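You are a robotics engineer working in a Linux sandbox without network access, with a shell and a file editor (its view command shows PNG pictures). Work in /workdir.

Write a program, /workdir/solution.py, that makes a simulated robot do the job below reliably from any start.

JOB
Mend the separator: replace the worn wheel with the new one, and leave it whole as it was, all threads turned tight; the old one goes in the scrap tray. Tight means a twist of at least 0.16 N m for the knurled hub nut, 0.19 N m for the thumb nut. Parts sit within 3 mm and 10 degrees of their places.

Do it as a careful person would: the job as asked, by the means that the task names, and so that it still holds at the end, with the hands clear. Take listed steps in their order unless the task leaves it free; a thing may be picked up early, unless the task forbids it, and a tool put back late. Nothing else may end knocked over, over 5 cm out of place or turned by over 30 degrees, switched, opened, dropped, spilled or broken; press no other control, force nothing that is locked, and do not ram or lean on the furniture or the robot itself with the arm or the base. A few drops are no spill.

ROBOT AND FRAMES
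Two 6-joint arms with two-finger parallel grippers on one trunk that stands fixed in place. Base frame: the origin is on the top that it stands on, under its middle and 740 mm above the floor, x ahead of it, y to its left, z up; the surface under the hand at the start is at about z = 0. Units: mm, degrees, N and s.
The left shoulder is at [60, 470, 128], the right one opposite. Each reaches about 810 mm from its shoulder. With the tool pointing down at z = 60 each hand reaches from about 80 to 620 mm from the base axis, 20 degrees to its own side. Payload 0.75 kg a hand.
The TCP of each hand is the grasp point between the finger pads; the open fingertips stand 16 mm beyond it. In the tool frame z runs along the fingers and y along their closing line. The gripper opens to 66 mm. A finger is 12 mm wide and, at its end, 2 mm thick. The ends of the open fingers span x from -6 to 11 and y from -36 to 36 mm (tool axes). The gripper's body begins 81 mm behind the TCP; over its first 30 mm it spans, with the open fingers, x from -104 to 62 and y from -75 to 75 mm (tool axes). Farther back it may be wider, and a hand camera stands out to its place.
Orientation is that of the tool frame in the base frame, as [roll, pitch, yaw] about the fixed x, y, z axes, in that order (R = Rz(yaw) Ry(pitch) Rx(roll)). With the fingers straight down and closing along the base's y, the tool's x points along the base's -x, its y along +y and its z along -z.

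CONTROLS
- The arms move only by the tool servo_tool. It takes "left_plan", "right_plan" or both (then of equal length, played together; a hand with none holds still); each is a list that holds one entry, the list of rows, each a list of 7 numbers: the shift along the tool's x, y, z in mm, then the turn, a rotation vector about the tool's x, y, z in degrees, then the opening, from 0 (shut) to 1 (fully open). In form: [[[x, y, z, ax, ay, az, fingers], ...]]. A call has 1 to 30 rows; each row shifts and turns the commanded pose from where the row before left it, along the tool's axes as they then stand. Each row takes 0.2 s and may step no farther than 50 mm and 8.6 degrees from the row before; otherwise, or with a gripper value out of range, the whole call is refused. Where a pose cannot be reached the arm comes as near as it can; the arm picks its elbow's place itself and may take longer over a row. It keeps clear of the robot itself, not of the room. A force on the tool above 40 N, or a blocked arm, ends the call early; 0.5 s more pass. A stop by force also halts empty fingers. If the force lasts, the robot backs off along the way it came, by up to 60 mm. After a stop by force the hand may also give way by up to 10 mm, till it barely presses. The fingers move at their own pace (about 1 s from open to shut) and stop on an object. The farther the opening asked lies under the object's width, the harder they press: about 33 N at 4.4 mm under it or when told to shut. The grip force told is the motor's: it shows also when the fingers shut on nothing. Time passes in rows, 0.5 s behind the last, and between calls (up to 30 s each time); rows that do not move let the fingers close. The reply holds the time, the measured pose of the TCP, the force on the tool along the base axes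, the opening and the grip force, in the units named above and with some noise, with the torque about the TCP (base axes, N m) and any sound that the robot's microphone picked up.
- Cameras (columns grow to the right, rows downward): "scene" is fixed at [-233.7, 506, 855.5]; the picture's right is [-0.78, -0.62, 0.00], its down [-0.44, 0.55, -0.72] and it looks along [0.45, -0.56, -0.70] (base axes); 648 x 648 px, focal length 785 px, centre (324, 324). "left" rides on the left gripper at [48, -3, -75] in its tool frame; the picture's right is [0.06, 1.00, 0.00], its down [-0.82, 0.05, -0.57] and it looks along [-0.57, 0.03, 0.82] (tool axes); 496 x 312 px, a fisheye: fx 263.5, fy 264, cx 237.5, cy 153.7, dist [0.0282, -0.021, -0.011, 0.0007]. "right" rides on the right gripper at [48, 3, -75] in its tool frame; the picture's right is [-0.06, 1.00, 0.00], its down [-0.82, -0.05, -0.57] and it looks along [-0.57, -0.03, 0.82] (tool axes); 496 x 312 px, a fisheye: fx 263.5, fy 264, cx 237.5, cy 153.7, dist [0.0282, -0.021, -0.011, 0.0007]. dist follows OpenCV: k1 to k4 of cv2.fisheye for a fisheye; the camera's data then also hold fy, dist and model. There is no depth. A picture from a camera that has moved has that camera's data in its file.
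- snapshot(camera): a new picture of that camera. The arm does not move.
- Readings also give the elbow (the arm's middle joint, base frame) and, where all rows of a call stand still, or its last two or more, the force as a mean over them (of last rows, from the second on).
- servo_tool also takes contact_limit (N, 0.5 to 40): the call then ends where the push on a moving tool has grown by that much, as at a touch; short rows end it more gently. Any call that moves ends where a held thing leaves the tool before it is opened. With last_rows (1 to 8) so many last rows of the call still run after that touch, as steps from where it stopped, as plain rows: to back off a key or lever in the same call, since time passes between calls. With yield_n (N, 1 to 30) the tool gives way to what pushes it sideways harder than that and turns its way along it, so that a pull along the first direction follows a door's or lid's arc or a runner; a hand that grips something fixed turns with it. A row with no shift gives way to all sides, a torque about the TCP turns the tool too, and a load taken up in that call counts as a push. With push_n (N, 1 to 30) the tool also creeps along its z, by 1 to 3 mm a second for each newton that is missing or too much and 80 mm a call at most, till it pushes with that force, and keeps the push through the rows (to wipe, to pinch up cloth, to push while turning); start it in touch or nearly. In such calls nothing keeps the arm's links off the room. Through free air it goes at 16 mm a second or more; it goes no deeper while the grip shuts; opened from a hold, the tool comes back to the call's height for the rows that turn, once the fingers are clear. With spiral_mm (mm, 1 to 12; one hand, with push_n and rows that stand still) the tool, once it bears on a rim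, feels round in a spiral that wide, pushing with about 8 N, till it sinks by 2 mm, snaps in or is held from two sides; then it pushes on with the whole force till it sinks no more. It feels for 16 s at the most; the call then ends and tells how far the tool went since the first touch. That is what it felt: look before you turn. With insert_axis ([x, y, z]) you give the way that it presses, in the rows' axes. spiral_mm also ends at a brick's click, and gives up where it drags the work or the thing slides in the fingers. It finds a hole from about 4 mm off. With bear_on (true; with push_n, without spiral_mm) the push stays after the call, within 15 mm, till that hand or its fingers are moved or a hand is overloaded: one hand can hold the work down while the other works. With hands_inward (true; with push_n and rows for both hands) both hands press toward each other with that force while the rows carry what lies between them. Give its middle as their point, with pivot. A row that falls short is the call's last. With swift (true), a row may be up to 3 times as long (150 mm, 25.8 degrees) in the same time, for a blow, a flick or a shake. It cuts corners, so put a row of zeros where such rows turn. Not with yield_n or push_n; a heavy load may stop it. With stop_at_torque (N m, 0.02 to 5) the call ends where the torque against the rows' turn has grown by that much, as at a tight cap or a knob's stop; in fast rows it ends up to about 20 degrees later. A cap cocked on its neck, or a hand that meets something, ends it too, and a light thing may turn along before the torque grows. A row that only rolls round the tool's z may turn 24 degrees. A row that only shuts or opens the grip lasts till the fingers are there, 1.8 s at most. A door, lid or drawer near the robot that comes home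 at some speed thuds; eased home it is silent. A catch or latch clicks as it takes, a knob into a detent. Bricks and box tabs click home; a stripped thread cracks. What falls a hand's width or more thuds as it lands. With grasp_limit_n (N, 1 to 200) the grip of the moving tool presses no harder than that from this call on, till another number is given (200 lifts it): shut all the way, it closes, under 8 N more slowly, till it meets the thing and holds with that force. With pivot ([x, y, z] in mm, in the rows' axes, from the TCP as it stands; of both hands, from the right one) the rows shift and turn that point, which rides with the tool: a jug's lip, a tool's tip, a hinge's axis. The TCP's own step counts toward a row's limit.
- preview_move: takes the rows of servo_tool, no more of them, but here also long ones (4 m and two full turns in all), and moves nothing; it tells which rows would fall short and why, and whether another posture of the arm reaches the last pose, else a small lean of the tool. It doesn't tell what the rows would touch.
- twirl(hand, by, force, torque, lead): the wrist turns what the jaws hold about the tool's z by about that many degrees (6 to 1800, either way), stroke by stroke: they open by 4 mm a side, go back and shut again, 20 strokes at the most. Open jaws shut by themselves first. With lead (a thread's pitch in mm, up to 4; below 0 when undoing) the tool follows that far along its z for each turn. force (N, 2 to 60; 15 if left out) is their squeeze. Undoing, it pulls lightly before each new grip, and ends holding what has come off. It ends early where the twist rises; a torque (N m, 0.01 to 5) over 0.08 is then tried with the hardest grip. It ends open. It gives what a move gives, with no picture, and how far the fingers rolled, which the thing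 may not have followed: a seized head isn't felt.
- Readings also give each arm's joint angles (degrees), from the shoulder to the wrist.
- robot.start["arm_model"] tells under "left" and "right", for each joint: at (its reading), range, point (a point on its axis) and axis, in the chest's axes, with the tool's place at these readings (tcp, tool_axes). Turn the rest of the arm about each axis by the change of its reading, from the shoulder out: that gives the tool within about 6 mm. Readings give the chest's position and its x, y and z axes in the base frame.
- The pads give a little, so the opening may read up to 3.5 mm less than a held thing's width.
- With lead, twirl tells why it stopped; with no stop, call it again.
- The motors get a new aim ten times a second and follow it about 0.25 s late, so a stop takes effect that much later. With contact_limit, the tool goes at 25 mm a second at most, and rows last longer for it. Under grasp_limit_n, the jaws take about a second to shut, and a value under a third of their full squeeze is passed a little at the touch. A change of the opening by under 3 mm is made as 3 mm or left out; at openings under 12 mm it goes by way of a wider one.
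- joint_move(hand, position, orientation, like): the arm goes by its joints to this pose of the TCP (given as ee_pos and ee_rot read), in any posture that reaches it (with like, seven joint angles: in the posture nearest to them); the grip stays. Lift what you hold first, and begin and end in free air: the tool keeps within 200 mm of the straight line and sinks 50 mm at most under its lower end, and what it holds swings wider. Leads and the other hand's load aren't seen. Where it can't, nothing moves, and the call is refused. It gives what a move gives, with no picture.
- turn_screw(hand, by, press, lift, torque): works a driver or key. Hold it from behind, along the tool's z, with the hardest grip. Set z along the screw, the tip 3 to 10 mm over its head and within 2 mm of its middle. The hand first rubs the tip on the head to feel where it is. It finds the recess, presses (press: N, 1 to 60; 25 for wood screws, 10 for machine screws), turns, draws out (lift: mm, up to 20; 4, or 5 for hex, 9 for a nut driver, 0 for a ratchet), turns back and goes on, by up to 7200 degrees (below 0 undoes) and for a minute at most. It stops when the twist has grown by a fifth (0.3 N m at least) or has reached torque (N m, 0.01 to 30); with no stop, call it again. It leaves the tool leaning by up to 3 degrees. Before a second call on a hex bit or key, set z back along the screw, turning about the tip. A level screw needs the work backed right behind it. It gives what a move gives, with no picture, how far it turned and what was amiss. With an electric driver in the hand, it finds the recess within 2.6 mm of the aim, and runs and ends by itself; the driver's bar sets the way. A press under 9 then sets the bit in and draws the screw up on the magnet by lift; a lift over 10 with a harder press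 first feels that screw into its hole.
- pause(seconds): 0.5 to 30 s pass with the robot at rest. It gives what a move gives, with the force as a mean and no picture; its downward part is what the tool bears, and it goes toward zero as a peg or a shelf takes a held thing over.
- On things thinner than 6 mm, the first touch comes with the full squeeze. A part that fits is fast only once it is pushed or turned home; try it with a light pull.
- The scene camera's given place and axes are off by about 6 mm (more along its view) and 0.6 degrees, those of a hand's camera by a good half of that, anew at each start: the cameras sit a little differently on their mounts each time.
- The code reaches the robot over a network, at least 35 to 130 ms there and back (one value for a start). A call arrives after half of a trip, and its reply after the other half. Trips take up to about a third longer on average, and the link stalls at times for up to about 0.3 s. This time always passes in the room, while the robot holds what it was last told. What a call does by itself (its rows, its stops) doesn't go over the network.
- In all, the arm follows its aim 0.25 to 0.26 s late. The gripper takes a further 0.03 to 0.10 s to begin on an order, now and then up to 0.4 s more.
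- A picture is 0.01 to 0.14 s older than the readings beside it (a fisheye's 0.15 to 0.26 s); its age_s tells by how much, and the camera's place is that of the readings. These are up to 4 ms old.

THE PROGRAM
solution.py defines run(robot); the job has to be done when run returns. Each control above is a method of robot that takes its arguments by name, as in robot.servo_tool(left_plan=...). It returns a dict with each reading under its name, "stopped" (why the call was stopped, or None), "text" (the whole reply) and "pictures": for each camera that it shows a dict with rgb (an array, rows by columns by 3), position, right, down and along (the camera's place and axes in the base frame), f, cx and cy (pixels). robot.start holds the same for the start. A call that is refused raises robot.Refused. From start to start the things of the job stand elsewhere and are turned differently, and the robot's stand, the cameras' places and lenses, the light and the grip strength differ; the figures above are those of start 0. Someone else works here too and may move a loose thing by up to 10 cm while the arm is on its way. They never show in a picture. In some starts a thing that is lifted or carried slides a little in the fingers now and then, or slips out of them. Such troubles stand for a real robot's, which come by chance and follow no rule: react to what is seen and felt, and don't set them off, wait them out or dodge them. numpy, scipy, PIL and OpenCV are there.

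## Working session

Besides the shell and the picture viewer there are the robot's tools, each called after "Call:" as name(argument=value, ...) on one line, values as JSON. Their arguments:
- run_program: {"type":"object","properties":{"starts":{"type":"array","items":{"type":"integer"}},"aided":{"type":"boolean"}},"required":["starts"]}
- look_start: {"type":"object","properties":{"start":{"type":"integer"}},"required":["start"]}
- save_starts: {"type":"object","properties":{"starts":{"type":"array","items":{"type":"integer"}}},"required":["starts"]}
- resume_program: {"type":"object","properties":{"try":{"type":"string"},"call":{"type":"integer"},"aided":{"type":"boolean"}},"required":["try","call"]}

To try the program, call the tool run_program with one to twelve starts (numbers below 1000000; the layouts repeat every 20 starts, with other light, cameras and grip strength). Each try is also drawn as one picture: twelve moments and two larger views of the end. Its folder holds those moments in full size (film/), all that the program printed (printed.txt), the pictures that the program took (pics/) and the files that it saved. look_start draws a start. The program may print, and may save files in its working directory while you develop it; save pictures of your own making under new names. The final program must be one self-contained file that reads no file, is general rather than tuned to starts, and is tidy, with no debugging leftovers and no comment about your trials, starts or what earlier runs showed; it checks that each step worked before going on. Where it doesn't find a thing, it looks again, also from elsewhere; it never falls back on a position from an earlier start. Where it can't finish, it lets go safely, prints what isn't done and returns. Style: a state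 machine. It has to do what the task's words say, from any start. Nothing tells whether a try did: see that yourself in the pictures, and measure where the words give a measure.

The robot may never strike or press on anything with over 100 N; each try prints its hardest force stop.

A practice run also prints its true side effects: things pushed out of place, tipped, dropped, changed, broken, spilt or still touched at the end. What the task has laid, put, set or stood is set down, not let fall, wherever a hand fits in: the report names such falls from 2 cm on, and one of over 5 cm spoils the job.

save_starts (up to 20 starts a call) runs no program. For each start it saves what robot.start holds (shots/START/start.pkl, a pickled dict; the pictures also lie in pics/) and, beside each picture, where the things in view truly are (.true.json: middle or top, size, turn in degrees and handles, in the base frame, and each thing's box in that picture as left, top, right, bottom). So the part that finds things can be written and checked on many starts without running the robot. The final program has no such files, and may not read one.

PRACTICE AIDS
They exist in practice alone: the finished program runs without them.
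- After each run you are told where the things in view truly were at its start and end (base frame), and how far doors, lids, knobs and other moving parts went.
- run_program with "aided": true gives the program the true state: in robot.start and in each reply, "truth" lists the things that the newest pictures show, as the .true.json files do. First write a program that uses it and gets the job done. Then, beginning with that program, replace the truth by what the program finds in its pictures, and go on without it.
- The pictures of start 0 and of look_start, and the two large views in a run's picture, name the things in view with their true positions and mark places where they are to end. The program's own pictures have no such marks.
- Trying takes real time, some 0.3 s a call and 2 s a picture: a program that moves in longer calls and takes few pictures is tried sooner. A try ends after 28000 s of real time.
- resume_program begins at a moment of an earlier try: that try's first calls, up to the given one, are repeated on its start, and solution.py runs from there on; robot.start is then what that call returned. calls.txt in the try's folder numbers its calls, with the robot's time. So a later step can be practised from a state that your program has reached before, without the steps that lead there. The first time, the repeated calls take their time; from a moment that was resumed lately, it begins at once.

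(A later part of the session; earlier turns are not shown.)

```bash
cd /workdir && python3 dev/build.py && cat src/a_head.py src/b_geom.py src/c_shape.py src/d_parts.py
```

```text
"""Mend the screw separator: take it apart, change the wheel, and build it up again.

The hand cameras do all the measuring. Edge models of the separator, of its parts and of the
robot's own fingers are fitted to their pictures; the same fits calibrate each arm's joints and
camera mount. Units are mm, degrees, N and s; a pose is a 4 x 4 matrix.
"""
from collections import Counter
from dataclasses import dataclass
from functools import cached_property, partial
from itertools import chain, islice, product

import cv2
import numpy as np
from scipy.spatial.transform import Rotation


# ---------------------------------------------------------------------------------- geometry

def rot(turn):
    """Rotation matrix of a rotation vector."""
    return cv2.Rodrigues(np.radians(np.asarray(turn, float)))[0]


def rotvec(matrix):
    return Rotation.from_matrix(matrix[:3, :3]).as_rotvec(degrees=True)


def pose(place=(0, 0, 0), turn=(0, 0, 0)):
    matrix = np.eye(4)
    matrix[:3, :3] = rot(turn)
    matrix[:3, 3] = place
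    return matrix


def upright(place, yaw=0.0):
    return pose(place, (0, 0, yaw))


def hand_down(place, yaw=0.0, tilt=(0, 0, 0)):
    """Tool pose with the fingers down; at yaw 0 its camera looks ahead of the robot."""
    return upright(place, yaw) @ np.diag([-1.0, 1.0, -1.0, 1.0]) @ pose(turn=tilt)


def inverse(matrix):
    out = np.eye(4)
    out[:3, :3] = matrix[:3, :3].T
    out[:3, 3] = -matrix[:3, :3].T @ matrix[:3, 3]
    return out


def carry(matrix, points):
    return np.asarray(points, float) @ matrix[:3, :3].T + matrix[:3, 3]


def shifted(matrix, shift=(0, 0, 0), turn=(0, 0, 0)):
    """The pose moved along, and turned in place about, the axes of the frame it is given in."""
    out = matrix.copy()
    out[:3, :3] = rot(turn) @ matrix[:3, :3]
    out[:3, 3] += shift
    return out


def difference(to, start):
    """Shift and turn that lead from one pose to another, for `shifted`."""
    return np.r_[to[:3, 3] - start[:3, 3], rotvec(to[:3, :3] @ start[:3, :3].T)]


def wrap(angle, period=360.0):
    return (angle + period / 2) % period - period / 2


def yaw_of(matrix):
    """Turn about the vertical, of an upright thing or of a hand that points down."""
    return float(np.degrees(np.arctan2(-matrix[0, 1], matrix[1, 1])))


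def lean_of(matrix):
    return float(np.degrees(np.arccos(np.clip(matrix[2, 2], -1, 1))))


def tilt_of(tool):
    """The `tilt` that `hand_down` takes to give this pose."""
    return rotvec(inverse(hand_down((0, 0, 0), yaw_of(tool))) @ tool)


def norm(vector):
    return np.linalg.norm(vector, axis=-1)


def unit(vector):
    return vector / (norm(vector)[..., None] + 1e-12)


class Lens:
    """Pinhole or fisheye projection; `error` is focal length in percent and centre in pixels."""

    def __init__(self, data, error=(0.0, 0.0, 0.0)):
        self.focal = np.array([data["f"], data.get("fy", data["f"])]) * (1 + error[0] / 100)
        self.centre = np.array([data["cx"] + error[1], data["cy"] + error[2]])
        self.bend = data["dist"] if data.get("model") == "fisheye" else None

    def _stretch(self, angle):
        square, k = angle * angle, self.bend
        return 1 + square * (k[0] + square * (k[1] + square * (k[2] + square * k[3])))

    def project(self, points):
        if self.bend is None:
            return points[..., :2] / np.maximum(points[..., 2:], 1.0) * self.focal + self.centre
        radius = np.hypot(points[..., 0], points[..., 1]) + 1e-9
        angle = np.minimum(np.arctan2(radius, points[..., 2]), 1.4)
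        scale = angle * self._stretch(angle) / radius
        return points[..., :2] * scale[..., None] * self.focal + self.centre

    def rays(self, pixels):
        flat = (np.asarray(pixels, float) - self.centre) / self.focal
        if self.bend is None:
            return unit(np.concatenate([flat, np.ones_like(flat[..., :1])], -1))
        radius = norm(flat) + 1e-9
        angle = radius
        for _ in range(6):
            angle = radius / self._stretch(angle)
        side = flat * (np.sin(angle) / radius)[..., None]
        return np.concatenate([side, np.cos(angle)[..., None]], -1)


# ------------------------------------------------------------------------------- edge models

GREY, RED, WARM, COLD = range(4)            # picture channels in which an edge is sought
ANY, FAR, NEAR = 0, -1, 1                   # on which side an edge counts, for an eye above it
BRIGHT, DARK, BLACK, EITHER = (GREY, 1), (GREY, -1), (RED, -1), (GREY, 0)
AMBER, BLUE, DULL = (WARM, 1), (COLD, 1), (WARM, -1)


class Shape:
    """A rigid thing: points on its edges, and solids that hide what lies behind them.

    An edge's `look` is a channel and whether its inner side is higher (1) or lower (-1) in it.
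    """

    def __init__(self):
        self.edges = np.zeros((0, 13))      # point, tangent, outward, channel, sign, side, weight
        self.walls = []                     # upright cylinders, whose outline depends on the eye
        self.drums = []
        self.boxes = []

    @staticmethod
    def _rows(points, tangents, outward, look, side, weight):
        rows = np.empty((len(points), 13))
        rows[:, 0:3], rows[:, 3:6], rows[:, 6:9] = points, tangents, outward
        rows[:, 9:] = (*look, side, weight)
        return rows

    @classmethod
    def _straight(cls, start, end, outward, look, side, weight, step):
        start, end = np.array(start, float), np.array(end, float)
        count = max(2, int(norm(end - start) / step))
        points = start + np.outer((np.arange(count) + 1) / (count + 1), end - start)
        return cls._rows(points, unit(end - start), outward, look, side, weight)

    def line(self, start, end, outward, look, side=ANY, weight=1.0, step=4.0):
        rows = self._straight(start, end, outward, look, side, weight, step)
        self.edges = np.vstack([self.edges, rows])
        return self

    def rim(self, radius, z, look, side=ANY, at=(0, 0), weight=1.0):
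        count = int(np.clip(3 * radius + 6, 12, 64))
        angle = (np.arange(count) + 0.5) * 2 * np.pi / count
        outward = np.stack([np.cos(angle), np.sin(angle), 0 * angle], 1)
        rows = self._rows(np.r_[at, z] + radius * outward, np.cross((0, 0, 1), outward), outward,
                          look, side, weight)
        self.edges = np.vstack([self.edges, rows])
        return self

    def frame(self, half_x, half_y, z, look, side=ANY, weight=1.0, corner=0.0):
        for s in (1, -1):
            x, y, cut = s * half_x, s * half_y, s * corner
            self.line((x, cut - y, z), (x, y - cut, z), (s, 0, 0), look, side, weight)
            self.line((cut - x, y, z), (x - cut, y, z), (0, s, 0), look, side, weight)
        return self

    def wall(self, radius, low, high, look, at=(0, 0), weight=1.0):
        self.walls.append((np.array(at, float), radius, low, high, look, weight))
        return self

    def drum(self, radius, low, high, at=(0, 0)):
        self.drums.append((*at, radius, low, high))
        return self

    def box(self, low, high):
        self.boxes.append((np.array(low, float), np.array(high, float)))
        return self

    def outline(self, eye):
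        """The edge points that count when the thing is seen from `eye`."""
        way = eye - self.edges[:, :3]
        facing = (way * self.edges[:, 6:9]).sum(1) * way[:, 2]
        parts = [self.edges[self.edges[:, 11] * facing >= 0]]
        for at, radius, low, high, look, weight in self.walls:
            away = eye[:2] - at
            if norm(away) > 1.6 * radius:
                for s in (1, -1):
                    angle = np.arctan2(away[1], away[0]) + s * np.arccos(radius / norm(away))
                    outward = np.array([np.cos(angle), np.sin(angle), 0])
                    foot = at + radius * outward[:2]
                    parts.append(self._straight((*foot, low), (*foot, high), outward, look, ANY,
                                                weight, 3.5))
        return np.vstack(parts)

    def hides(self, points, eye, grow=-0.4):
        """Which points lie behind this thing's solids, these grown by `grow`."""
        way = eye - points + 1e-9
        hidden = np.zeros(len(points), bool)
        for x, y, radius, low, high in self.drums:
            off = points[:, :2] - (x, y)
            a, b = (way[:, :2] ** 2).sum(1), (off * way[:, :2]).sum(1)
            root = np.sqrt(np.maximum(b * b - a * ((off ** 2).sum(1) - (radius + grow) ** 2), 0))
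            ends = (np.array([[low - grow], [high + grow]]) - points[:, 2]) / way[:, 2]
            enter = np.maximum(np.maximum((-b - root) / a, ends.min(0)), 0)
            hidden |= enter < np.minimum(np.minimum((root - b) / a, ends.max(0)), 1)
        for low, high in self.boxes:
            ends = np.stack([(low - grow - points) / way, (high + grow - points) / way])
            hidden |= np.maximum(ends.min(0).max(1), 0) < np.minimum(ends.max(0).min(1), 1)
        return hidden

    def gap(self, points):
        """The least distance from any of the points to this thing's solids."""
        gaps = [norm(np.maximum(np.maximum(low - points, points - high), 0)) for low, high in self.boxes]
        for x, y, radius, low, high in self.drums:
            aside = norm(points[:, :2] - (x, y)) - radius
            beyond = np.maximum(low - points[:, 2], points[:, 2] - high)
            gaps.append(np.hypot(np.maximum(aside, 0), np.maximum(beyond, 0)))
        return float(np.min(gaps))

    @cached_property
    def radius(self):
        return float(norm(self.corners[:, :2]).max())

    @cached_property
    def middle(self):
        return np.array([0, 0, self.corners[:, 2].max() / 2])

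    @cached_property
    def corners(self):
        """Points all round the lower and upper edges of the solids."""
        angle = np.arange(12) * np.pi / 6
        points = [np.c_[x + radius * np.cos(angle), y + radius * np.sin(angle), np.full(12, z)]
                  for x, y, radius, *heights in self.drums for z in heights]
        for low, high in self.boxes:
            counts = np.ceil((high - low) / 14).astype(int) + 1
            points.append(np.stack(np.meshgrid(*map(np.linspace, low, high, counts)), -1).reshape(-1, 3))
        return np.vstack(points)


TIP = 16.0                                  # the fingertips stand this far beyond the TCP
FULL_OPEN = 66.0
# Corners of a finger in the tool frame, with y counted outward from its gripping face.
FINGER_TIP = np.array([(-0.89, -0.1, 16.03), (6.58, -0.06, 16.06)])
FINGER_BACK = np.array([(-24.55, 6.51, -48.64), (-0.89, -0.1, 16.03)])
FINGER_FRONT = np.array([(7.94, -0.16, 20.91), (18.74, 24.22, -34.06)])


def finger_points(points, opening, side):
    return (points + (0, opening / 2, 0)) * (1, side, 1)


def fingers_shape(opening):
    shape = Shape()
    for s in (1, -1):
        shape.line(*finger_points(FINGER_TIP, opening, s), (0, -s, 0), DARK, step=1.2)
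        shape.line(*finger_points(FINGER_BACK, opening, s), (0, -s, 0), DARK, step=3.0)
        shape.line(*finger_points(FINGER_FRONT, opening, s), (0, s, 0), DARK, step=3.0)
    return shape


def hand_points(opening):
    """Points on the gripper's body, its camera and its fingers (tool frame)."""
    points = [(x, y, z) for x in np.linspace(-104, 62, 15) for y in np.linspace(-75, 75, 13)
              for z in (-81, -93, -105, -119) if z == -81 or x in (-104, 62) or abs(y) == 75]
    points += [(x, y, -62) for x in (36, 54, 72) for y in (-24, -8, 8, 24)]
    for up in range(0, 97, 8):
        thick = 2 + 0.44 * up
        points += [(x, s * (opening / 2 + y), TIP - up) for s in (1, -1) for y in (0, thick / 2, thick)
                   for x in (-1 - 0.3 * up, 3, 7 + 0.22 * up)]
    return np.array(points, float)


# Each thing has its origin in the middle of its underside.

POST = 52.0                                 # the guard's two posts stand this far from the spindle
STUD_TOP, SPINDLE_TOP, PIN_TOP, PLATE_TOP = 126.5, 92.5, 58.5, 50.0
PIN_ARM = 22.0                              # the drive pin stands this far toward the robot
TRAY_FLOOR = 4.0
LEAFLET_SLOPE = 64.0


def base_shape():
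    shape = Shape().box((-47.3, -72, 0), (47.3, 72, 49.6)).drum(4, 50, SPINDLE_TOP)
    shape.box((-8, -92, 0), (8, 92, 8)).box((-72, -56, 18), (-47, -44, 32)).box((29, -6, 48), (92, 6, 64))
    shape.frame(47.3, 72.05, 49.6, EITHER, FAR).frame(47.3, 72.05, 49.6, EITHER, NEAR, 0.6)
    for y in (POST, -POST):
        shape.drum(7, 50, 112, (0, y)).drum(3, 112, STUD_TOP, (0, y))
        shape.wall(6.9, 52, 110, EITHER, (0, y), 0.4)
    return shape


def guard_shape():
    shape = Shape().box((-27.7, -67.8, 0.4), (27.7, 67.8, 5.2)).drum(8.7, 14, 24.1).drum(6.5, 5, 14)
    shape.frame(27.65, 67.8, 5.2, AMBER, FAR).frame(27.65, 67.8, 0.45, AMBER, NEAR)
    return shape.rim(8.67, 24.1, BLACK, FAR).wall(8.67, 14, 24, BLACK)


def thumb_nut_shape():
    shape = Shape().drum(12.3, 4.7, 16).drum(8, 0, 5).wall(12.6, 5, 16, BLACK)
    shape.rim(12.3, 16, BLACK, FAR).rim(12.3, 4.7, BLACK, NEAR).rim(8, 0, BLACK, NEAR, weight=0.3)
    return shape.rim(3.22, 16, DARK, weight=2).rim(3.22, 0, DARK, weight=2)


def hub_nut_shape():
    shape = Shape().drum(14.2, 0, 16).wall(14.7, 0, 16, EITHER, weight=0.7)
    for z, side in ((16, NEAR), (0, FAR)):
        shape.rim(4.25, z, DARK, weight=2.5).rim(14.15, z, EITHER, side)
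        shape.rim(14.4, z, EITHER, -side, weight=0.5)
    return shape


def collar_shape():
    shape = Shape().drum(12.3, 0, 11).wall(12.5, 0, 11, BLUE)
    for z, side in ((11, NEAR), (0, FAR)):
        shape.rim(4.6, z, (COLD, -1), weight=0.7).rim(12.5, z, EITHER, side).rim(12.5, z, BLUE, -side)
    return shape


def wheel_shape(radius, slots=False):
    shape = Shape().drum(27.7, 0, 10).drum(14.8, 10, 22).wall(radius, 0, 10, AMBER)
    shape.rim(4.5, 22, DARK, weight=1.5).rim(4.5, 0, DARK, weight=1.5).rim(15.15, 22, EITHER, weight=0.6)
    shape.rim(radius, 10, AMBER, FAR).rim(radius - 0.4, 0, AMBER, NEAR)
    shape.rim(radius, 10, EITHER, NEAR, weight=0.5).rim(radius, 0, EITHER, FAR, weight=0.5)
    if slots:
        shape.rim(2.5, 10, DARK, at=(-PIN_ARM, 0))
        for yaw in np.arange(22.5, 360, 45):
            for s in (1, -1):
                ends = carry(upright((0, 0, 10), yaw), [(23.5, s, 0), (28, s, 0)])
                shape.line(*ends, rot((0, 0, yaw)) @ (0, s, 0), DULL, weight=0.7)
    return shape


def tray_shape():
    shape = Shape().box((-50, -65, 0), (50, 65, TRAY_FLOOR))
    for s in (1, -1):
        shape.box((56 * s - 3, -74, 12), (56 * s + 3, 74, 30)).box((-59, 71 * s - 3, 12), (59, 71 * s + 3, 30))
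    return shape.frame(53.3, 68.4, 29.8, DARK, corner=8).frame(58.6, 73.6, 29.8, DARK, weight=0.6, corner=12)


def leaflet_shape():
    """The card behind the separator, laid flat, from the middle of its foot; it leans on a stand."""
    shape = Shape().box((0, -210, -100), (297, 210, 0))
    for s in (1, -1):
        shape.line((0, 210 * s, 0), (160, 210 * s, 0), (0, s, 0), BRIGHT, step=10)
    return shape.line((0, -210, 0), (0, 210, 0), (-1, 0, 0), BRIGHT, step=10)


def trunk_shape(shoulders):
    """The robot's camera pole and the feet of its arms."""
    shape = Shape().drum(51, 0, 58).drum(33, 58, 97)
    for z in range(97, 500, 30):
        shape.drum(19, z, z + 30, (-0.3 * (z - 90), 0))
    for x, y, _ in shoulders:
        shape.drum(110, 0, 15, (x, y)).drum(70, 0, 180, (x, y))
    return shape


SEATED, LOOSE, ASTRAY, HELD, SCRAPPED, LOST = "seated", "loose", "astray", "held", "scrapped", "lost"
ANY_TURN = tuple(sorted(range(-165, 181, 15), key=abs))
SIDE_TURNS = (-60, 60, -75, 75, -90, 90, -105, 105, -120)       # fingers clear of both posts


@dataclass(eq=False)
class Part:
    """A loose thing, and what is known of its whereabouts."""

    name: str
    shape: Shape
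    seat: tuple = (0, 0, 0)                 # its place, in the separator's frame
    hold: float = 0.0                       # the TCP's height over its origin, and its width there
    width: float = 0.0
    turns: tuple = ANY_TURN                 # the hand's yaws on it, the best first
    period: float = 0.0                     # the turn after which it looks alike; 0 if it is round
    leans: tuple = (0,)                     # how far from upright it can come to rest
    pitch: float = 0.0                      # of a nut's thread, and the twist that makes it tight
    twist: float = 0.0
    plain: Shape = None                     # its shape without the marks that tell its turn
    colour: tuple = ((0, -300), (999, 300))     # the least and most that `View.colour` may give
    where: str = SEATED
    pose: np.ndarray = None
    tight: bool = False

    @property
    def peg(self):
        return STUD_TOP if self.seat[2] > SPINDLE_TOP else SPINDLE_TOP

    @property
    def done(self):
        return self.where == SEATED and (self.tight or not self.pitch)

    def middle(self, placed):
        return carry(placed, self.shape.middle)

    def grounded(self, placed, level=0.0):
        """The pose, raised or sunk till the part touches a level."""
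        return shifted(placed, (0, 0, level - carry(placed, self.shape.corners)[:, 2].min()))

    def rests(self, lean, yaw=0.0):
        """Its poses on the table at one lean, with its middle over the origin."""
        if lean % 180:
            yaws = np.arange(0, 180 if self.leans[-1] == 90 == lean else 360, 18)
        else:
            yaws = yaw + (np.arange(-90, 90, 7.5) if self.period == 180 else np.zeros(1))
        turned = [upright((0, 0, 0), one) @ pose(turn=(0, lean, 0)) for one in yaws]
        return [self.grounded(shifted(one, -self.middle(one))) for one in turned]

    def grasp(self, placed, yaw, above=0.0):
        """The tool's pose on it, upright: a nut lies near the wrist's axis, all else amid the pads."""
        tool = hand_down(placed[:3, 3] + (0, 0, self.hold + above), yaw)
        return tool @ pose((-0.6 if self.pitch else -2.5, 0, 0))

    def pinch(self, placed, yaw, tilt):
        """A tool pose on it however it lies, and the width that the fingers find there."""
        tool = hand_down((0, 0, 0), yaw, (0, tilt, 0))
        _, across, along = placed[:3, 2] @ tool[:3, :3]
        height, width = self.hold - TIP + 3, self.width
        if abs(across) > 0.7:
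            height, width = self.shape.middle[2], 2 * self.shape.middle[2]
        elif along > -0.4 and self.shape.drums[0][2] > self.width / 2 + 2:
            height, width = 5.0, 2 * self.shape.drums[0][2]
        tool[:3, 3] = carry(placed, (0, 0, height))
        return tool @ pose((-2.8, 0, 3 - TIP)), width
```

```bash
cd /workdir && cat src/e_vision.py src/f_arm.py
```

```text
# ------------------------------------------------------------------------------------ vision

class Picture:
    """A picture, balanced to a grey table, in the channels that the edge models use."""

    def __init__(self, data):
        self.data = {key: value for key, value in data.items() if key != "rgb"}
        rgb = data["rgb"].astype(np.float32)
        self.height, self.width = rgb.shape[:2]
        level = rgb.mean(2)
        plain = (np.ptp(rgb, axis=2) < 0.25 * level) & (level > 0.8 * np.percentile(level, 60))
        if plain.sum() > 500:
            rgb *= 130 / np.median(rgb[plain], axis=0)
        self.rgb = rgb
        warm = 300 * (rgb[..., 0] - rgb[..., 2]) / (rgb.sum(2) + 30)
        self.channels = [rgb.mean(2), rgb[..., 0].copy(), warm, -warm]
        self.blocked = np.zeros(rgb.shape[:2], np.uint8)
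        self._slopes = {}

    def block_fingers(self, lens, from_tool, opening, margin=3):
        """Mark the pixels that the hand's own fingers fill."""
        self.blocked[:] = 0
        for s in (1, -1):
            back, front = (lens.project(carry(from_tool, np.linspace(*finger_points(line, opening, s), 12)))
                           for line in (FINGER_BACK, FINGER_FRONT))
            outer = self.width * (0.5 + s)
            corners = [*back, *front, (outer, front[-1, 1] - 12), (outer, 2 * self.height),
                       back[0] + 4 * (back[0] - back[1])]
            cv2.fillPoly(self.blocked, [np.round(corners).astype(np.int32)], 1)
        self.blocked = cv2.dilate(self.blocked, np.ones((2 * margin + 1,) * 2))

    def _index(self, pixels):
        index = np.clip(np.round(pixels), 0, (self.width - 1, self.height - 1)).astype(int)
        return index[..., 1], index[..., 0]

    def shows(self, pixels, fingers=False):
        inside = ((pixels > 3) & (pixels < (self.width - 4, self.height - 4))).all(-1)
        return inside if fingers else inside & (self.blocked[self._index(pixels)] == 0)

    def at(self, image, pixels):
        return image[self._index(pixels)]

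    def agreement(self, edges, pixels, normals, blur=1.4):
        """How well the picture's slope at these pixels suits the edges, from 0 to 1."""
        result = np.zeros(pixels.shape[:-1])
        for channel in np.unique(edges[:, 9]).astype(int):
            if (channel, blur) not in self._slopes:
                soft = cv2.GaussianBlur(self.channels[channel], (0, 0), blur)
                slope = np.stack(np.gradient(soft)[::-1], -1)
                self._slopes[channel, blur] = slope / (norm(slope)[..., None] + 3.5 / blur)
            mine = edges[:, 9] == channel
            fall = -(self.at(self._slopes[channel, blur], pixels[..., mine, :]) * normals[mine]).sum(-1)
            sign = edges[mine, 10]
            result[..., mine] = np.where(sign == 0, np.abs(fall), np.maximum(sign * fall, 0)) ** 2
        return result

    def find_edges(self, edges, pixels, normals, reach):
        """Offset and strength of the best edge along each normal, within `reach` pixels."""
        steps = np.arange(-reach - 1.5, reach + 1.51, 0.5)
        across = normals[:, None, ::-1] * (-1, 1)
        profile = np.zeros((len(pixels), len(steps)))
        for channel in np.unique(edges[:, 9]).astype(int):
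            mine = edges[:, 9] == channel
            path = pixels[mine, None] + steps[:, None] * normals[mine, None]
            for side in (-1, 0, 1):
                where = (path + side * across[mine]).astype(np.float32)
                profile[mine] += cv2.remap(self.channels[channel], where, None, cv2.INTER_CUBIC,
                                           borderMode=cv2.BORDER_REPLICATE) / 3
        fall = (profile[:, :-4] - profile[:, 4:]) / 2
        fall = np.where(edges[:, 10:11] == 0, np.abs(fall), fall * edges[:, 10:11])
        before, here, after, steps = fall[:, :-2], fall[:, 1:-1], fall[:, 2:], steps[3:-3]
        peak = (here >= before) & (here > after) & (here > 2.0)
        merit = peak * np.minimum(here, 25) * np.exp(-0.5 * (steps / (0.6 * reach)) ** 2)
        best = np.arange(len(merit)), merit.argmax(1)
        bend = np.minimum(before[best] - 2 * here[best] + after[best], -1e-6)
        offset = steps[best[1]] + np.clip(0.25 * (before[best] - after[best]) / bend, -0.5, 0.5)
        return offset, here[best] * peak[best]


def seen_edges(picture, lens, things, index):
    """Visible edge points of one of the things, with their pixels and outward normals.

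    A thing is a shape with its pose in the camera's frame; a shape without solids is the fingers.
    """
    shape, placed = things[index]
    edges = shape.outline(inverse(placed)[:3, 3])
    points = carry(placed, edges[:, :3])
    pixels = lens.project(points)
    keep = np.ones(len(edges), bool)
    if picture is not None:
        keep = picture.shows(pixels, fingers=not shape.drums and not shape.boxes)
    for number, (other, where) in enumerate(things):
        back = inverse(where)
        keep &= ~other.hides(carry(back, points), back[:3, 3], -0.4 if number == index else 0.6)
    edges, pixels = edges[keep], pixels[keep]
    along, outward = (lens.project(carry(placed, edges[:, :3] + 0.2 * edges[:, k:k + 3])) - pixels
                      for k in (3, 6))
    normals = unit(along[:, ::-1] * (1, -1))
    return edges, pixels, normals * np.where((normals * outward).sum(1) < 0, -1, 1)[:, None]


def grid(*spans):
    """All combinations of (half width, step) spans, one a row."""
    axes = [np.arange(-round(half / step), round(half / step) + 1) * step for half, step in spans]
    return np.stack(np.meshgrid(*axes, indexing="ij"), -1).reshape(-1, len(spans)).astype(float)


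def fit_edges(picture, scene, mean, covariance, start=None, reaches=(5, 4, 3, 2, 2), fitted=None):
    """Fit the unknowns of `scene` to a picture, under a Gaussian prior.

    `scene` maps the unknowns to a lens and a list of things; the first `fitted` of these are
    measured, and the rest only hide them. Gives the unknowns, their covariance, and for each
    measured thing the share of its edge points that were found, and their number.
    """
    prior = np.linalg.inv(covariance)
    x = np.array(mean if start is None else start, float)
    information, support = prior, []
    for reach in reaches:
        lens, things = scene(x)
        found, support = [], []
        for index in range(len(things) if fitted is None else fitted):
            edges, pixels, normals = seen_edges(picture, lens, things, index)
            if len(edges) == 0:
                support.append((0.0, 0))
                continue
            offset, strength = picture.find_edges(edges, pixels, normals, reach)
            weight = np.minimum(strength / 10, 1) * edges[:, 12]
            found.append((index, edges[:, :3], pixels + offset[:, None] * normals, normals, weight))
            hit = (strength > 3) & (np.abs(offset) < 1.0)
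            support.append((float(hit @ edges[:, 12] / edges[:, 12].sum()), len(edges)))
        if not found:
            break

        def misfit(values):
            lens, things = scene(values)
            return np.concatenate([((lens.project(carry(things[i][1], points)) - goal) * normals).sum(1)
                                   for i, points, goal, normals, _ in found])

        error = misfit(x)
        slope = np.stack([(misfit(x + step) - error) / 0.01 for step in 0.01 * np.eye(len(x))], 1)
        trust = np.concatenate([entry[4] for entry in found]) / (0.4 * reach) ** 2
        change = np.zeros(len(x))
        for _ in range(5):
            weight = trust / (1 + ((error + slope @ change) / (0.22 * reach)) ** 2)
            information = prior + slope.T @ (slope * weight[:, None])
            change = -np.linalg.solve(information, slope.T @ (weight * error) + prior @ (x - mean))
        x = x + change
    return x, np.linalg.inv(information), support


class View:
    """A picture with its lens and its camera's pose. Things are shapes with base-frame poses."""

    def __init__(self, picture, lens, camera):
        self.picture, self.lens, self.camera = picture, lens, camera
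        self.to_camera = inverse(camera)

    def near(self, things):
        return [(shape, self.to_camera @ placed) for shape, placed in things]

    def scores(self, things, shifts, blur=1.4, most=400, anywhere=False):
        """How well the first thing lies on the picture at each of these shifts, from 0 to 1."""
        things = self.near(things)
        edges, _, normals = seen_edges(None if anywhere else self.picture, self.lens, things, 0)
        if len(edges) < 8:
            return np.zeros(len(shifts))
        edges, normals = edges[::len(edges) // most + 1], normals[::len(edges) // most + 1]
        points = carry(things[0][1], edges[:, :3]) + (shifts @ self.camera[:3, :3])[:, None]
        pixels = self.lens.project(points)
        weight = self.picture.shows(pixels, fingers=not anywhere) * edges[:, 12]
        total = (self.picture.agreement(edges, pixels, normals, blur) * weight).sum(1)
        return total / np.maximum(weight.sum(1), 0.75 * edges[:, 12].sum())

    def search(self, shape, centre, reach, rests, count=3):
        """The likeliest of these poses, moved to within `reach` of a point, as (score, pose)."""
        grain = min(shape.radius / 14, 4.5)
        tile = min(2 * reach, max(90.0, 1.6 * shape.radius))
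        found = []
        for middle in centre + grid(*[(max(reach - tile / 2, 0), tile)] * 2, (0, 1)):
            ahead = carry(self.to_camera, middle)
            if ahead[2] < 0.4 * norm(ahead) or norm(middle - centre) > reach + tile / 2:
                continue
            size = norm(ahead) / self.lens.focal[0]
            blur = max(1.4, round(0.7 * grain / size))
            shifts = grid(*[(tile / 2, 1.3 * blur * size)] * 2, (0, 1))
            pixels = self.lens.project(carry(self.to_camera, middle + shifts))
            shifts = shifts[self.picture.shows(pixels, fingers=True)]
            for rest in rests if len(shifts) else ():
                scores = self.scores([(shape, shifted(rest, middle))], shifts, blur, 60, True)
                found.append((float(scores.max()), shifted(rest, middle + shifts[scores.argmax()])))
        best = []
        for score, placed in sorted(found, key=lambda entry: -entry[0]):
            apart = all(norm(placed[:3, 3] - other[:3, 3]) > shape.radius for _, other in best)
            if apart and len(best) < count:
                best.append((score, placed))
        return best

    def colour(self, shape, placed):
        """How bright, and how brassy, most of a thing looks; glare pales brass, and brightens it."""
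        inside = shape.middle + 0.7 * (shape.corners - shape.middle)
        pixels = self.lens.project(carry(self.to_camera @ placed, inside))
        if self.picture.shows(pixels).any():
            pixels = pixels[self.picture.shows(pixels)]
        grey, warm = (np.median(self.picture.at(self.picture.channels[k], pixels)) for k in (GREY, WARM))
        return np.array([grey, warm + grey / 4])

    def best_turn(self, shape, placed, turns):
        """The pose, turned about its own axis to lie best on the picture."""
        poses = [placed @ upright((0, 0, 0), turn) for turn in turns]
        return max(poses, key=lambda one: self.scores([(shape, one)], np.zeros((1, 3)))[0])

    def fit(self, shape, guess, spread, others=(), start=None, pivot=None, reaches=(6, 4, 3, 2, 2)):
        """A thing's pose, and the share of its edges that bear it out.

        `spread` tells how far it may be shifted along, and turned about, the axes of the pose
        `pivot`, which are otherwise those of the base at the guess.
        """
        pivot = pose(guess[:3, 3]) if pivot is None else pivot
        others, local = self.near(others), inverse(pivot) @ guess

        def placed(x):
            return pivot @ pose(x[:3], x[3:]) @ local

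        first = np.zeros(6) if start is None else np.r_[start, 0, 0, 0]
        x, _, support = fit_edges(self.picture,
                                  lambda x: (self.lens, [(shape, self.to_camera @ placed(x)), *others]),
                                  np.zeros(6), np.diag(np.square(spread)), first, reaches, fitted=1)
        share, count = support[0]
        whole = len(seen_edges(None, self.lens, self.near([(shape, placed(x))]), 0)[0])
        return placed(x), share * min(1.0, count / (0.55 * whole + 1))


# -------------------------------------------------------------------------------------- arms

JOINTS = [0, 1, 3, 4, 5, 6]                 # the six of the seven listed joints that move
FRICTION = np.array([0.27, 0.64, 0.4, 0.17, 0.17, 0.22])    # how far each joint trails its command
DROOP = np.array([0, 0.55, -0.1, 0, 0.2, 0])                # and how far gravity takes it beyond it
WRIST_LIMIT = 165.0
NEAREST = {"left": 200.0, "right": 275.0}   # to the shoulder; a wall stands behind the right elbow

# An arm's calibration: its parts, and how far each may lie from nought before anything is seen.
OFFSETS, SAG, STAND = slice(0, 6), slice(6, 8), slice(8, 11)
MOUNT_SHIFT, MOUNT_TURN, LENS, SITE = slice(11, 14), slice(14, 17), slice(17, 20), slice(20, 23)
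SPREAD = np.r_[1, 1.2, 1.2, 2.5, 2, 2.5, 0.4, 0.4, 1.5, 0.2, 0.2,
               3, 3, 6, 0.4, 0.4, 0.4, 0.6, 1.5, 1.5, 20, 20, 10]
SLACK = np.array([0.3, 0.3, 0.3, 0.1, 0.1, 0.1])         # what is left in any single picture


class Trouble(Exception):
    """A step can't be finished."""


def camera_pose(data):
    placed = pose(data["position"])
    axes = np.array([data["right"], data["down"], data["along"]], float).T
    placed[:3, :3] = Rotation.from_matrix(axes).as_matrix()
    return placed


class Arm:
    """One arm with its camera. Poses are true ones, as far as the calibration knows them."""

    def __init__(self, robot, side):
        self.robot, self.side = robot, side
        start = robot.start
        model = start["arm_model"][side]
        chest = np.array(start["chest position"], float)
        self.axes = unit(np.array(model["axis"], float)[JOINTS])
        self.points = np.array(model["point"], float)[JOINTS] + chest
        self.zero = np.array(model["at"], float)[JOINTS]
        self.limits = np.array(model["range"], float)[JOINTS]
        self.tool = pose(np.array(model["tcp"]) + chest)
        self.tool[:3, :3] = Rotation.from_matrix(np.array(model["tool_axes"]).T).as_matrix()
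        _, self.shoulder, elbow, _, wrist, _ = self.points
        self.upper_arm, self.forearm = norm(elbow - self.shoulder), norm(wrist - elbow)
        self.hand_length = norm(self.tool[:3, 3] - wrist)
        data = start["pictures"][side]
        self.lens_data = {key: value for key, value in data.items() if key != "rgb"}
        self.nominal_mount = inverse(self.read_pose(start)) @ camera_pose(data)
        self.values = np.zeros(len(SPREAD))
        self.covariance = np.diag(SPREAD ** 2)
        self.calibrated = False
        self.grip, self.span = 1.0, 0.0         # the opening asked for; the width last gripped
        self.load, self.offset = None, None     # the part held, and its pose in the tool's frame
        self.take(start)
        self.command = self.joints.copy()

    # kinematics

    def chain(self, joints):
        """Tool pose at these joint angles, and how it moves with each of them."""
        placed, axes, points = np.eye(4), [], []
        for axis, point, angle in zip(self.axes, self.points, joints - self.zero):
            axes.append(placed[:3, :3] @ axis)
            points.append(placed[:3, :3] @ point + placed[:3, 3])
            link = pose(turn=axis * angle)
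            link[:3, 3] = point - link[:3, :3] @ point
            placed = placed @ link
        placed = placed @ self.tool
        axes = np.array(axes)
        return placed, np.vstack([np.radians(np.cross(axes, placed[:3, 3] - points)).T, axes.T])

    def true_pose(self, joints, values=None):
        values = self.values if values is None else values
        lever = self.chain(joints)[1][2, 1:3]
        bent = joints + values[OFFSETS]
        bent[1:3] += values[SAG] * (lever + (7.5, 5.0)) / 3
        rise, roll, pitch = values[STAND]
        return pose((0, 0, rise), (roll, pitch, 0)) @ self.chain(bent)[0]

    def solve(self, target, joints):
        """Joint angles near `joints` that give a pose."""
        for _ in range(40):
            error = difference(target, self.true_pose(joints))
            if norm(error) < 0.01:
                return joints
            slope = self.chain(joints)[1]
            step = np.linalg.solve(slope.T @ slope + 1e-3 * np.eye(6), slope.T @ error)
            joints = joints + step * min(1.0, 15 / np.abs(step).max())
        raise Trouble(f"the {self.side} hand can't reach {np.round(target[:3, 3])}")

    def bearing(self, place):
        return float(np.degrees(np.arctan2(place[1] - self.shoulder[1], place[0] - self.shoulder[0])))

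    def wrist(self, placed):
        """How far the wrist is turned in a pose, counted as its yaw is."""
        return wrap(yaw_of(placed) - self.bearing(placed[:3, 3]))

    def bend(self, tool):
        """The angle between the forearm and the fingers in a pose."""
        way = carry(tool, (0, 0, -self.hand_length)) - self.shoulder
        cosine = (self.forearm ** 2 + way @ way - self.upper_arm ** 2) / (2 * self.forearm * norm(way))
        slope = np.arcsin(unit(way)[2]) - np.arccos(np.clip(cosine, -1, 1))
        return np.degrees(np.arccos(np.r_[np.cos(slope) * unit(way[:2]), np.sin(slope)] @ tool[:3, 2]))

    def within_reach(self, tool, spare=9.0):
        """The pose, moved level to the nearest place where the arm can take it up."""
        way = carry(tool, (0, 0, -self.hand_length)) - self.shoulder
        farthest = np.sqrt(max((self.upper_arm + self.forearm - spare) ** 2 - way[2] ** 2, 300.0 ** 2))
        nearest = NEAREST[self.side]
        for reach in np.arange(np.clip(norm(way[:2]), nearest, farthest), nearest - 1, -4):
            moved = shifted(tool, np.r_[unit(way[:2]) * reach - way[:2], 0])
            if self.bend(moved) < self.limits[4, 1] - 0.6 * spare:
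                break
        return moved

    def reaches(self, target, spare=17.0):
        """Whether the arm can take up a pose, with something to spare in all its joints."""
        return (norm(self.within_reach(target, spare)[:3, 3] - target[:3, 3]) < 0.1 and self.bend(target) > 25
                and abs(self.wrist(target)) < WRIST_LIMIT - 8 - 0.8 * norm(tilt_of(target)))

    # readings

    def read_pose(self, reply):
        placed = pose(reply[self.side + "_ee_pos"])
        placed[:3, :3] = Rotation.from_euler("xyz", reply[self.side + "_ee_rot"], degrees=True).as_matrix()
        return placed

    def take(self, reply):
        """Note the readings of a reply. The read pose tells the joints more finely than their own."""
        rough = np.array(reply[self.side + "_joint angles"], float)[JOINTS]
        placed, slope = self.chain(rough)
        trust = slope.T * (100, 100, 100, 400, 400, 400)
        error = difference(self.read_pose(reply), placed)
        self.joints = rough + np.linalg.solve(trust @ slope + 100 * np.eye(6), trust @ error)
        self.opening = reply[self.side + "_opening"]
        self.force = np.array(reply[self.side + "_wrist_force"], float)
        self.moment = np.array(reply[self.side + "_moment"], float)
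        self.stopped, self.text = reply["stopped"], reply["text"]

    @property
    def pose(self):
        return self.true_pose(self.joints)

    @property
    def place(self):
        return self.pose[:3, 3]

    @property
    def load_pose(self):
        return self.pose @ self.offset

    @property
    def trail(self):
        """How far the command is ahead of each joint, within what friction can hold."""
        return np.clip(self.command - self.joints, -1.15 * FRICTION, 1.15 * FRICTION)

    def mount(self, values):
        return self.nominal_mount @ pose(values[MOUNT_SHIFT], values[MOUNT_TURN])

    # motion

    def play(self, rows, pressing=False, **options):
        """Run rows with the present grip. The command is taken to stay near the joints, unless
        the hand is pressing on something."""
        rows = [[*map(float, row), float(np.clip(self.grip, 0, 1))] for row in rows]
        for first in range(0, len(rows), 30):
            plan = {self.side + "_plan": [rows[first:first + 30]]}
            self.take(self.robot.servo_tool(**plan, **options))
            if self.stopped:
                break
        stopped = self.stopped
        if stopped or "push_n" in options or "out of reach" in self.text:
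            self.command = self.joints + DROOP
        elif not pressing:
            self.command = self.joints + self.trail
        surprise = stopped and "asked" not in stopped and "spiral_mm" not in options
        if self.load and surprise:
            self.take(self.robot.pause(seconds=0.5))
        if self.load and self.opening < self.span - 5:
            part, self.load = self.load, None
            part.where, part.pose = LOST, self.load_pose
            raise Trouble(f"the {part.name} has slipped out of the fingers")
        if surprise:
            raise Trouble(stopped)

    def rows_to(self, goals, step):
        """Servo rows that lead the command through these joint angles on straight lines."""
        rows, here = [], self.chain(self.command)[0]
        for goal in goals:
            start = here
            way = difference(self.chain(goal)[0], start)
            count = int(np.ceil(max(norm(way[:3]) / step, norm(way[3:]) / 8.3, 1e-6)))
            for share in np.arange(1, count + 1) / count:
                there = shifted(start, share * way[:3], share * way[3:])
                row = inverse(here) @ there
                rows.append([*row[:3, 3], *rotvec(row)])
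                here = there
        self.command = goals[-1]
        return rows

    def lead(self, heading):
        """How far the command must be ahead for the joints to go this way."""
        sign = np.sign(heading) * (np.abs(heading) > 0.02)
        return np.where((sign == 0) | (self.trail * sign > FRICTION), self.trail, FRICTION * sign)

    def move(self, *targets, step=32.0, rest=0, **options):
        """Go through the poses on straight lines, leading each joint by its friction."""
        path, here = [self.joints], self.pose
        for target in targets:
            way = difference(target, here)
            for share in (0.25, 0.75, 1.0):
                path.append(self.solve(shifted(here, share * way[:3], share * way[3:]), path[-1]))
            here = target
        goals = [path[0] + self.lead(path[1] - path[0])]
        goals += [path[k] + self.lead(path[k] - path[k - 1]) for k in range(3, len(path), 3)]
        self.play(self.rows_to(goals, step) + [np.zeros(6)] * rest, **options)

    def settle(self, target, within=0.7, height=1.2, tries=5):
        """Correct the pose until it lies this near the target, sideways and in height.

        The last millimetres are left to the elbow and the wrist, which stick the least.
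        """
        for _ in range(tries):
            error = difference(target, self.pose)
            if norm(error[:2]) < within and abs(error[2]) < height and norm(error[3:]) < 1.6:
                return
            slope = self.chain(self.joints)[1]
            change = np.r_[0, 0, np.linalg.lstsq(slope[[0, 1, 2, 5], 2:], error[[0, 1, 2, 5]], 0.001)[0]]
            if norm(error - slope @ change) > 1.4:
                change = np.linalg.solve(slope, error)
            goal = self.joints + change + self.lead(change * (np.abs(change) > 0.06))
            self.play(self.rows_to([goal], 8) + [np.zeros(6)])

    def nudge(self, shift, step=3.0, **options):
        """Shift the command, whether or not the hand can follow."""
        slope = self.chain(self.command)[1]
        goal = self.command + np.linalg.solve(slope, np.r_[shift, 0, 0, 0])
        self.play(self.rows_to([goal], step), pressing=True, **options)

    def roll(self, turn, step=24.0, rest=0, **options):
        """Turn the wrist alone, anticlockwise as seen from above."""
        count = max(1, int(np.ceil(abs(turn) / step)))
        self.command = self.command + np.r_[0, 0, 0, 0, 0, turn * np.sign(self.axes[5, 2])]
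        self.play([(0, 0, 0, 0, 0, -turn / count)] * count + [np.zeros(6)] * rest, **options)

    def lower(self, target, floor, limit=6.0):
        """Go down toward a pose till the hand meets something; a stop above `floor` is tried twice."""
        for _ in range(4):
            before = self.place[2]
            self.move(target, step=3.5, contact_limit=limit)
            if not self.stopped or self.place[2] < floor or self.place[2] > before - 1:
                return

    def push(self, force, **options):
        """Go on along the fingers till the hand bears on something with this force; then ease off."""
        self.play([np.zeros(6)] * (2 if options else 14), push_n=force, **options)
        if not self.stopped:                # a stop at a touch takes all strain out of the command
            self.play([(0, 0, 1.5, 0, 0, 0)] * 4, contact_limit=1.0)

    def open(self, width=FULL_OPEN, **options):
        self.load = None
        self.grip = width / FULL_OPEN
        self.play([np.zeros(6)], **options)

    def shut(self, force=200):
        self.grip = 0.0
        self.play([np.zeros(6)] * 2, grasp_limit_n=force)
        self.span = self.opening

    # seeing

    def view(self, data=None):
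        picture = Picture(data or self.robot.snapshot(camera=self.side)["pictures"][self.side])
        lens, mount = Lens(self.lens_data, self.values[LENS]), self.mount(self.values)
        picture.block_fingers(lens, inverse(mount), self.opening)
        return View(picture, lens, self.pose @ mount)

    def learn(self, picture, things, start, reaches=(6, 4, 3, 2, 2)):
        """Improve the calibration on a picture, if most of the edges sought are found in it.

        `things` maps the calibration and the tool's pose to shapes with their base-frame poses.
        """
        known = len(self.values)
        memory = {}

        def scene(x):
            key = x[:STAND.stop].tobytes()
            if key not in memory:
                memory[key] = self.true_pose(self.joints, x)
            tool = shifted(memory[key], x[known:known + 3], x[known + 3:])
            to_camera = inverse(tool @ self.mount(x))
            return (Lens(self.lens_data, x[LENS]),
                    [(shape, to_camera @ placed) for shape, placed in things(x, tool)])

        covariance = np.diag(np.r_[self.values * 0, SLACK] ** 2)
        covariance[:known, :known] = self.covariance
        x, covariance, support = fit_edges(picture, scene, np.r_[self.values, np.zeros(6)], covariance,
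                                           np.r_[start, np.zeros(6)], reaches)
        shares, counts = np.array(support).T
        if counts.sum() < 50 or shares @ counts < 0.65 * counts.sum():
            return False
        self.values = x[:known]
        self.covariance = covariance[:known, :known] + np.diag((0.004 * SPREAD * (SPREAD < 10)) ** 2)
        return True

    def find_fingers(self, data=None):
        """Calibrate the camera's mount on the open fingers."""
        view, shape = self.view(data), fingers_shape(self.opening)
        view.picture.blocked[:] = 0
        shifts = grid((11, 1), (11, 1), (18, 2))
        scores = view.scores([(shape, self.pose)], shifts @ view.camera[:3, :3].T)
        start = self.values.copy()
        start[MOUNT_SHIFT] -= shifts[scores.argmax()]
        return self.learn(view.picture, lambda values, tool: [(shape, tool)], start, (5, 4, 3, 2, 2))
```

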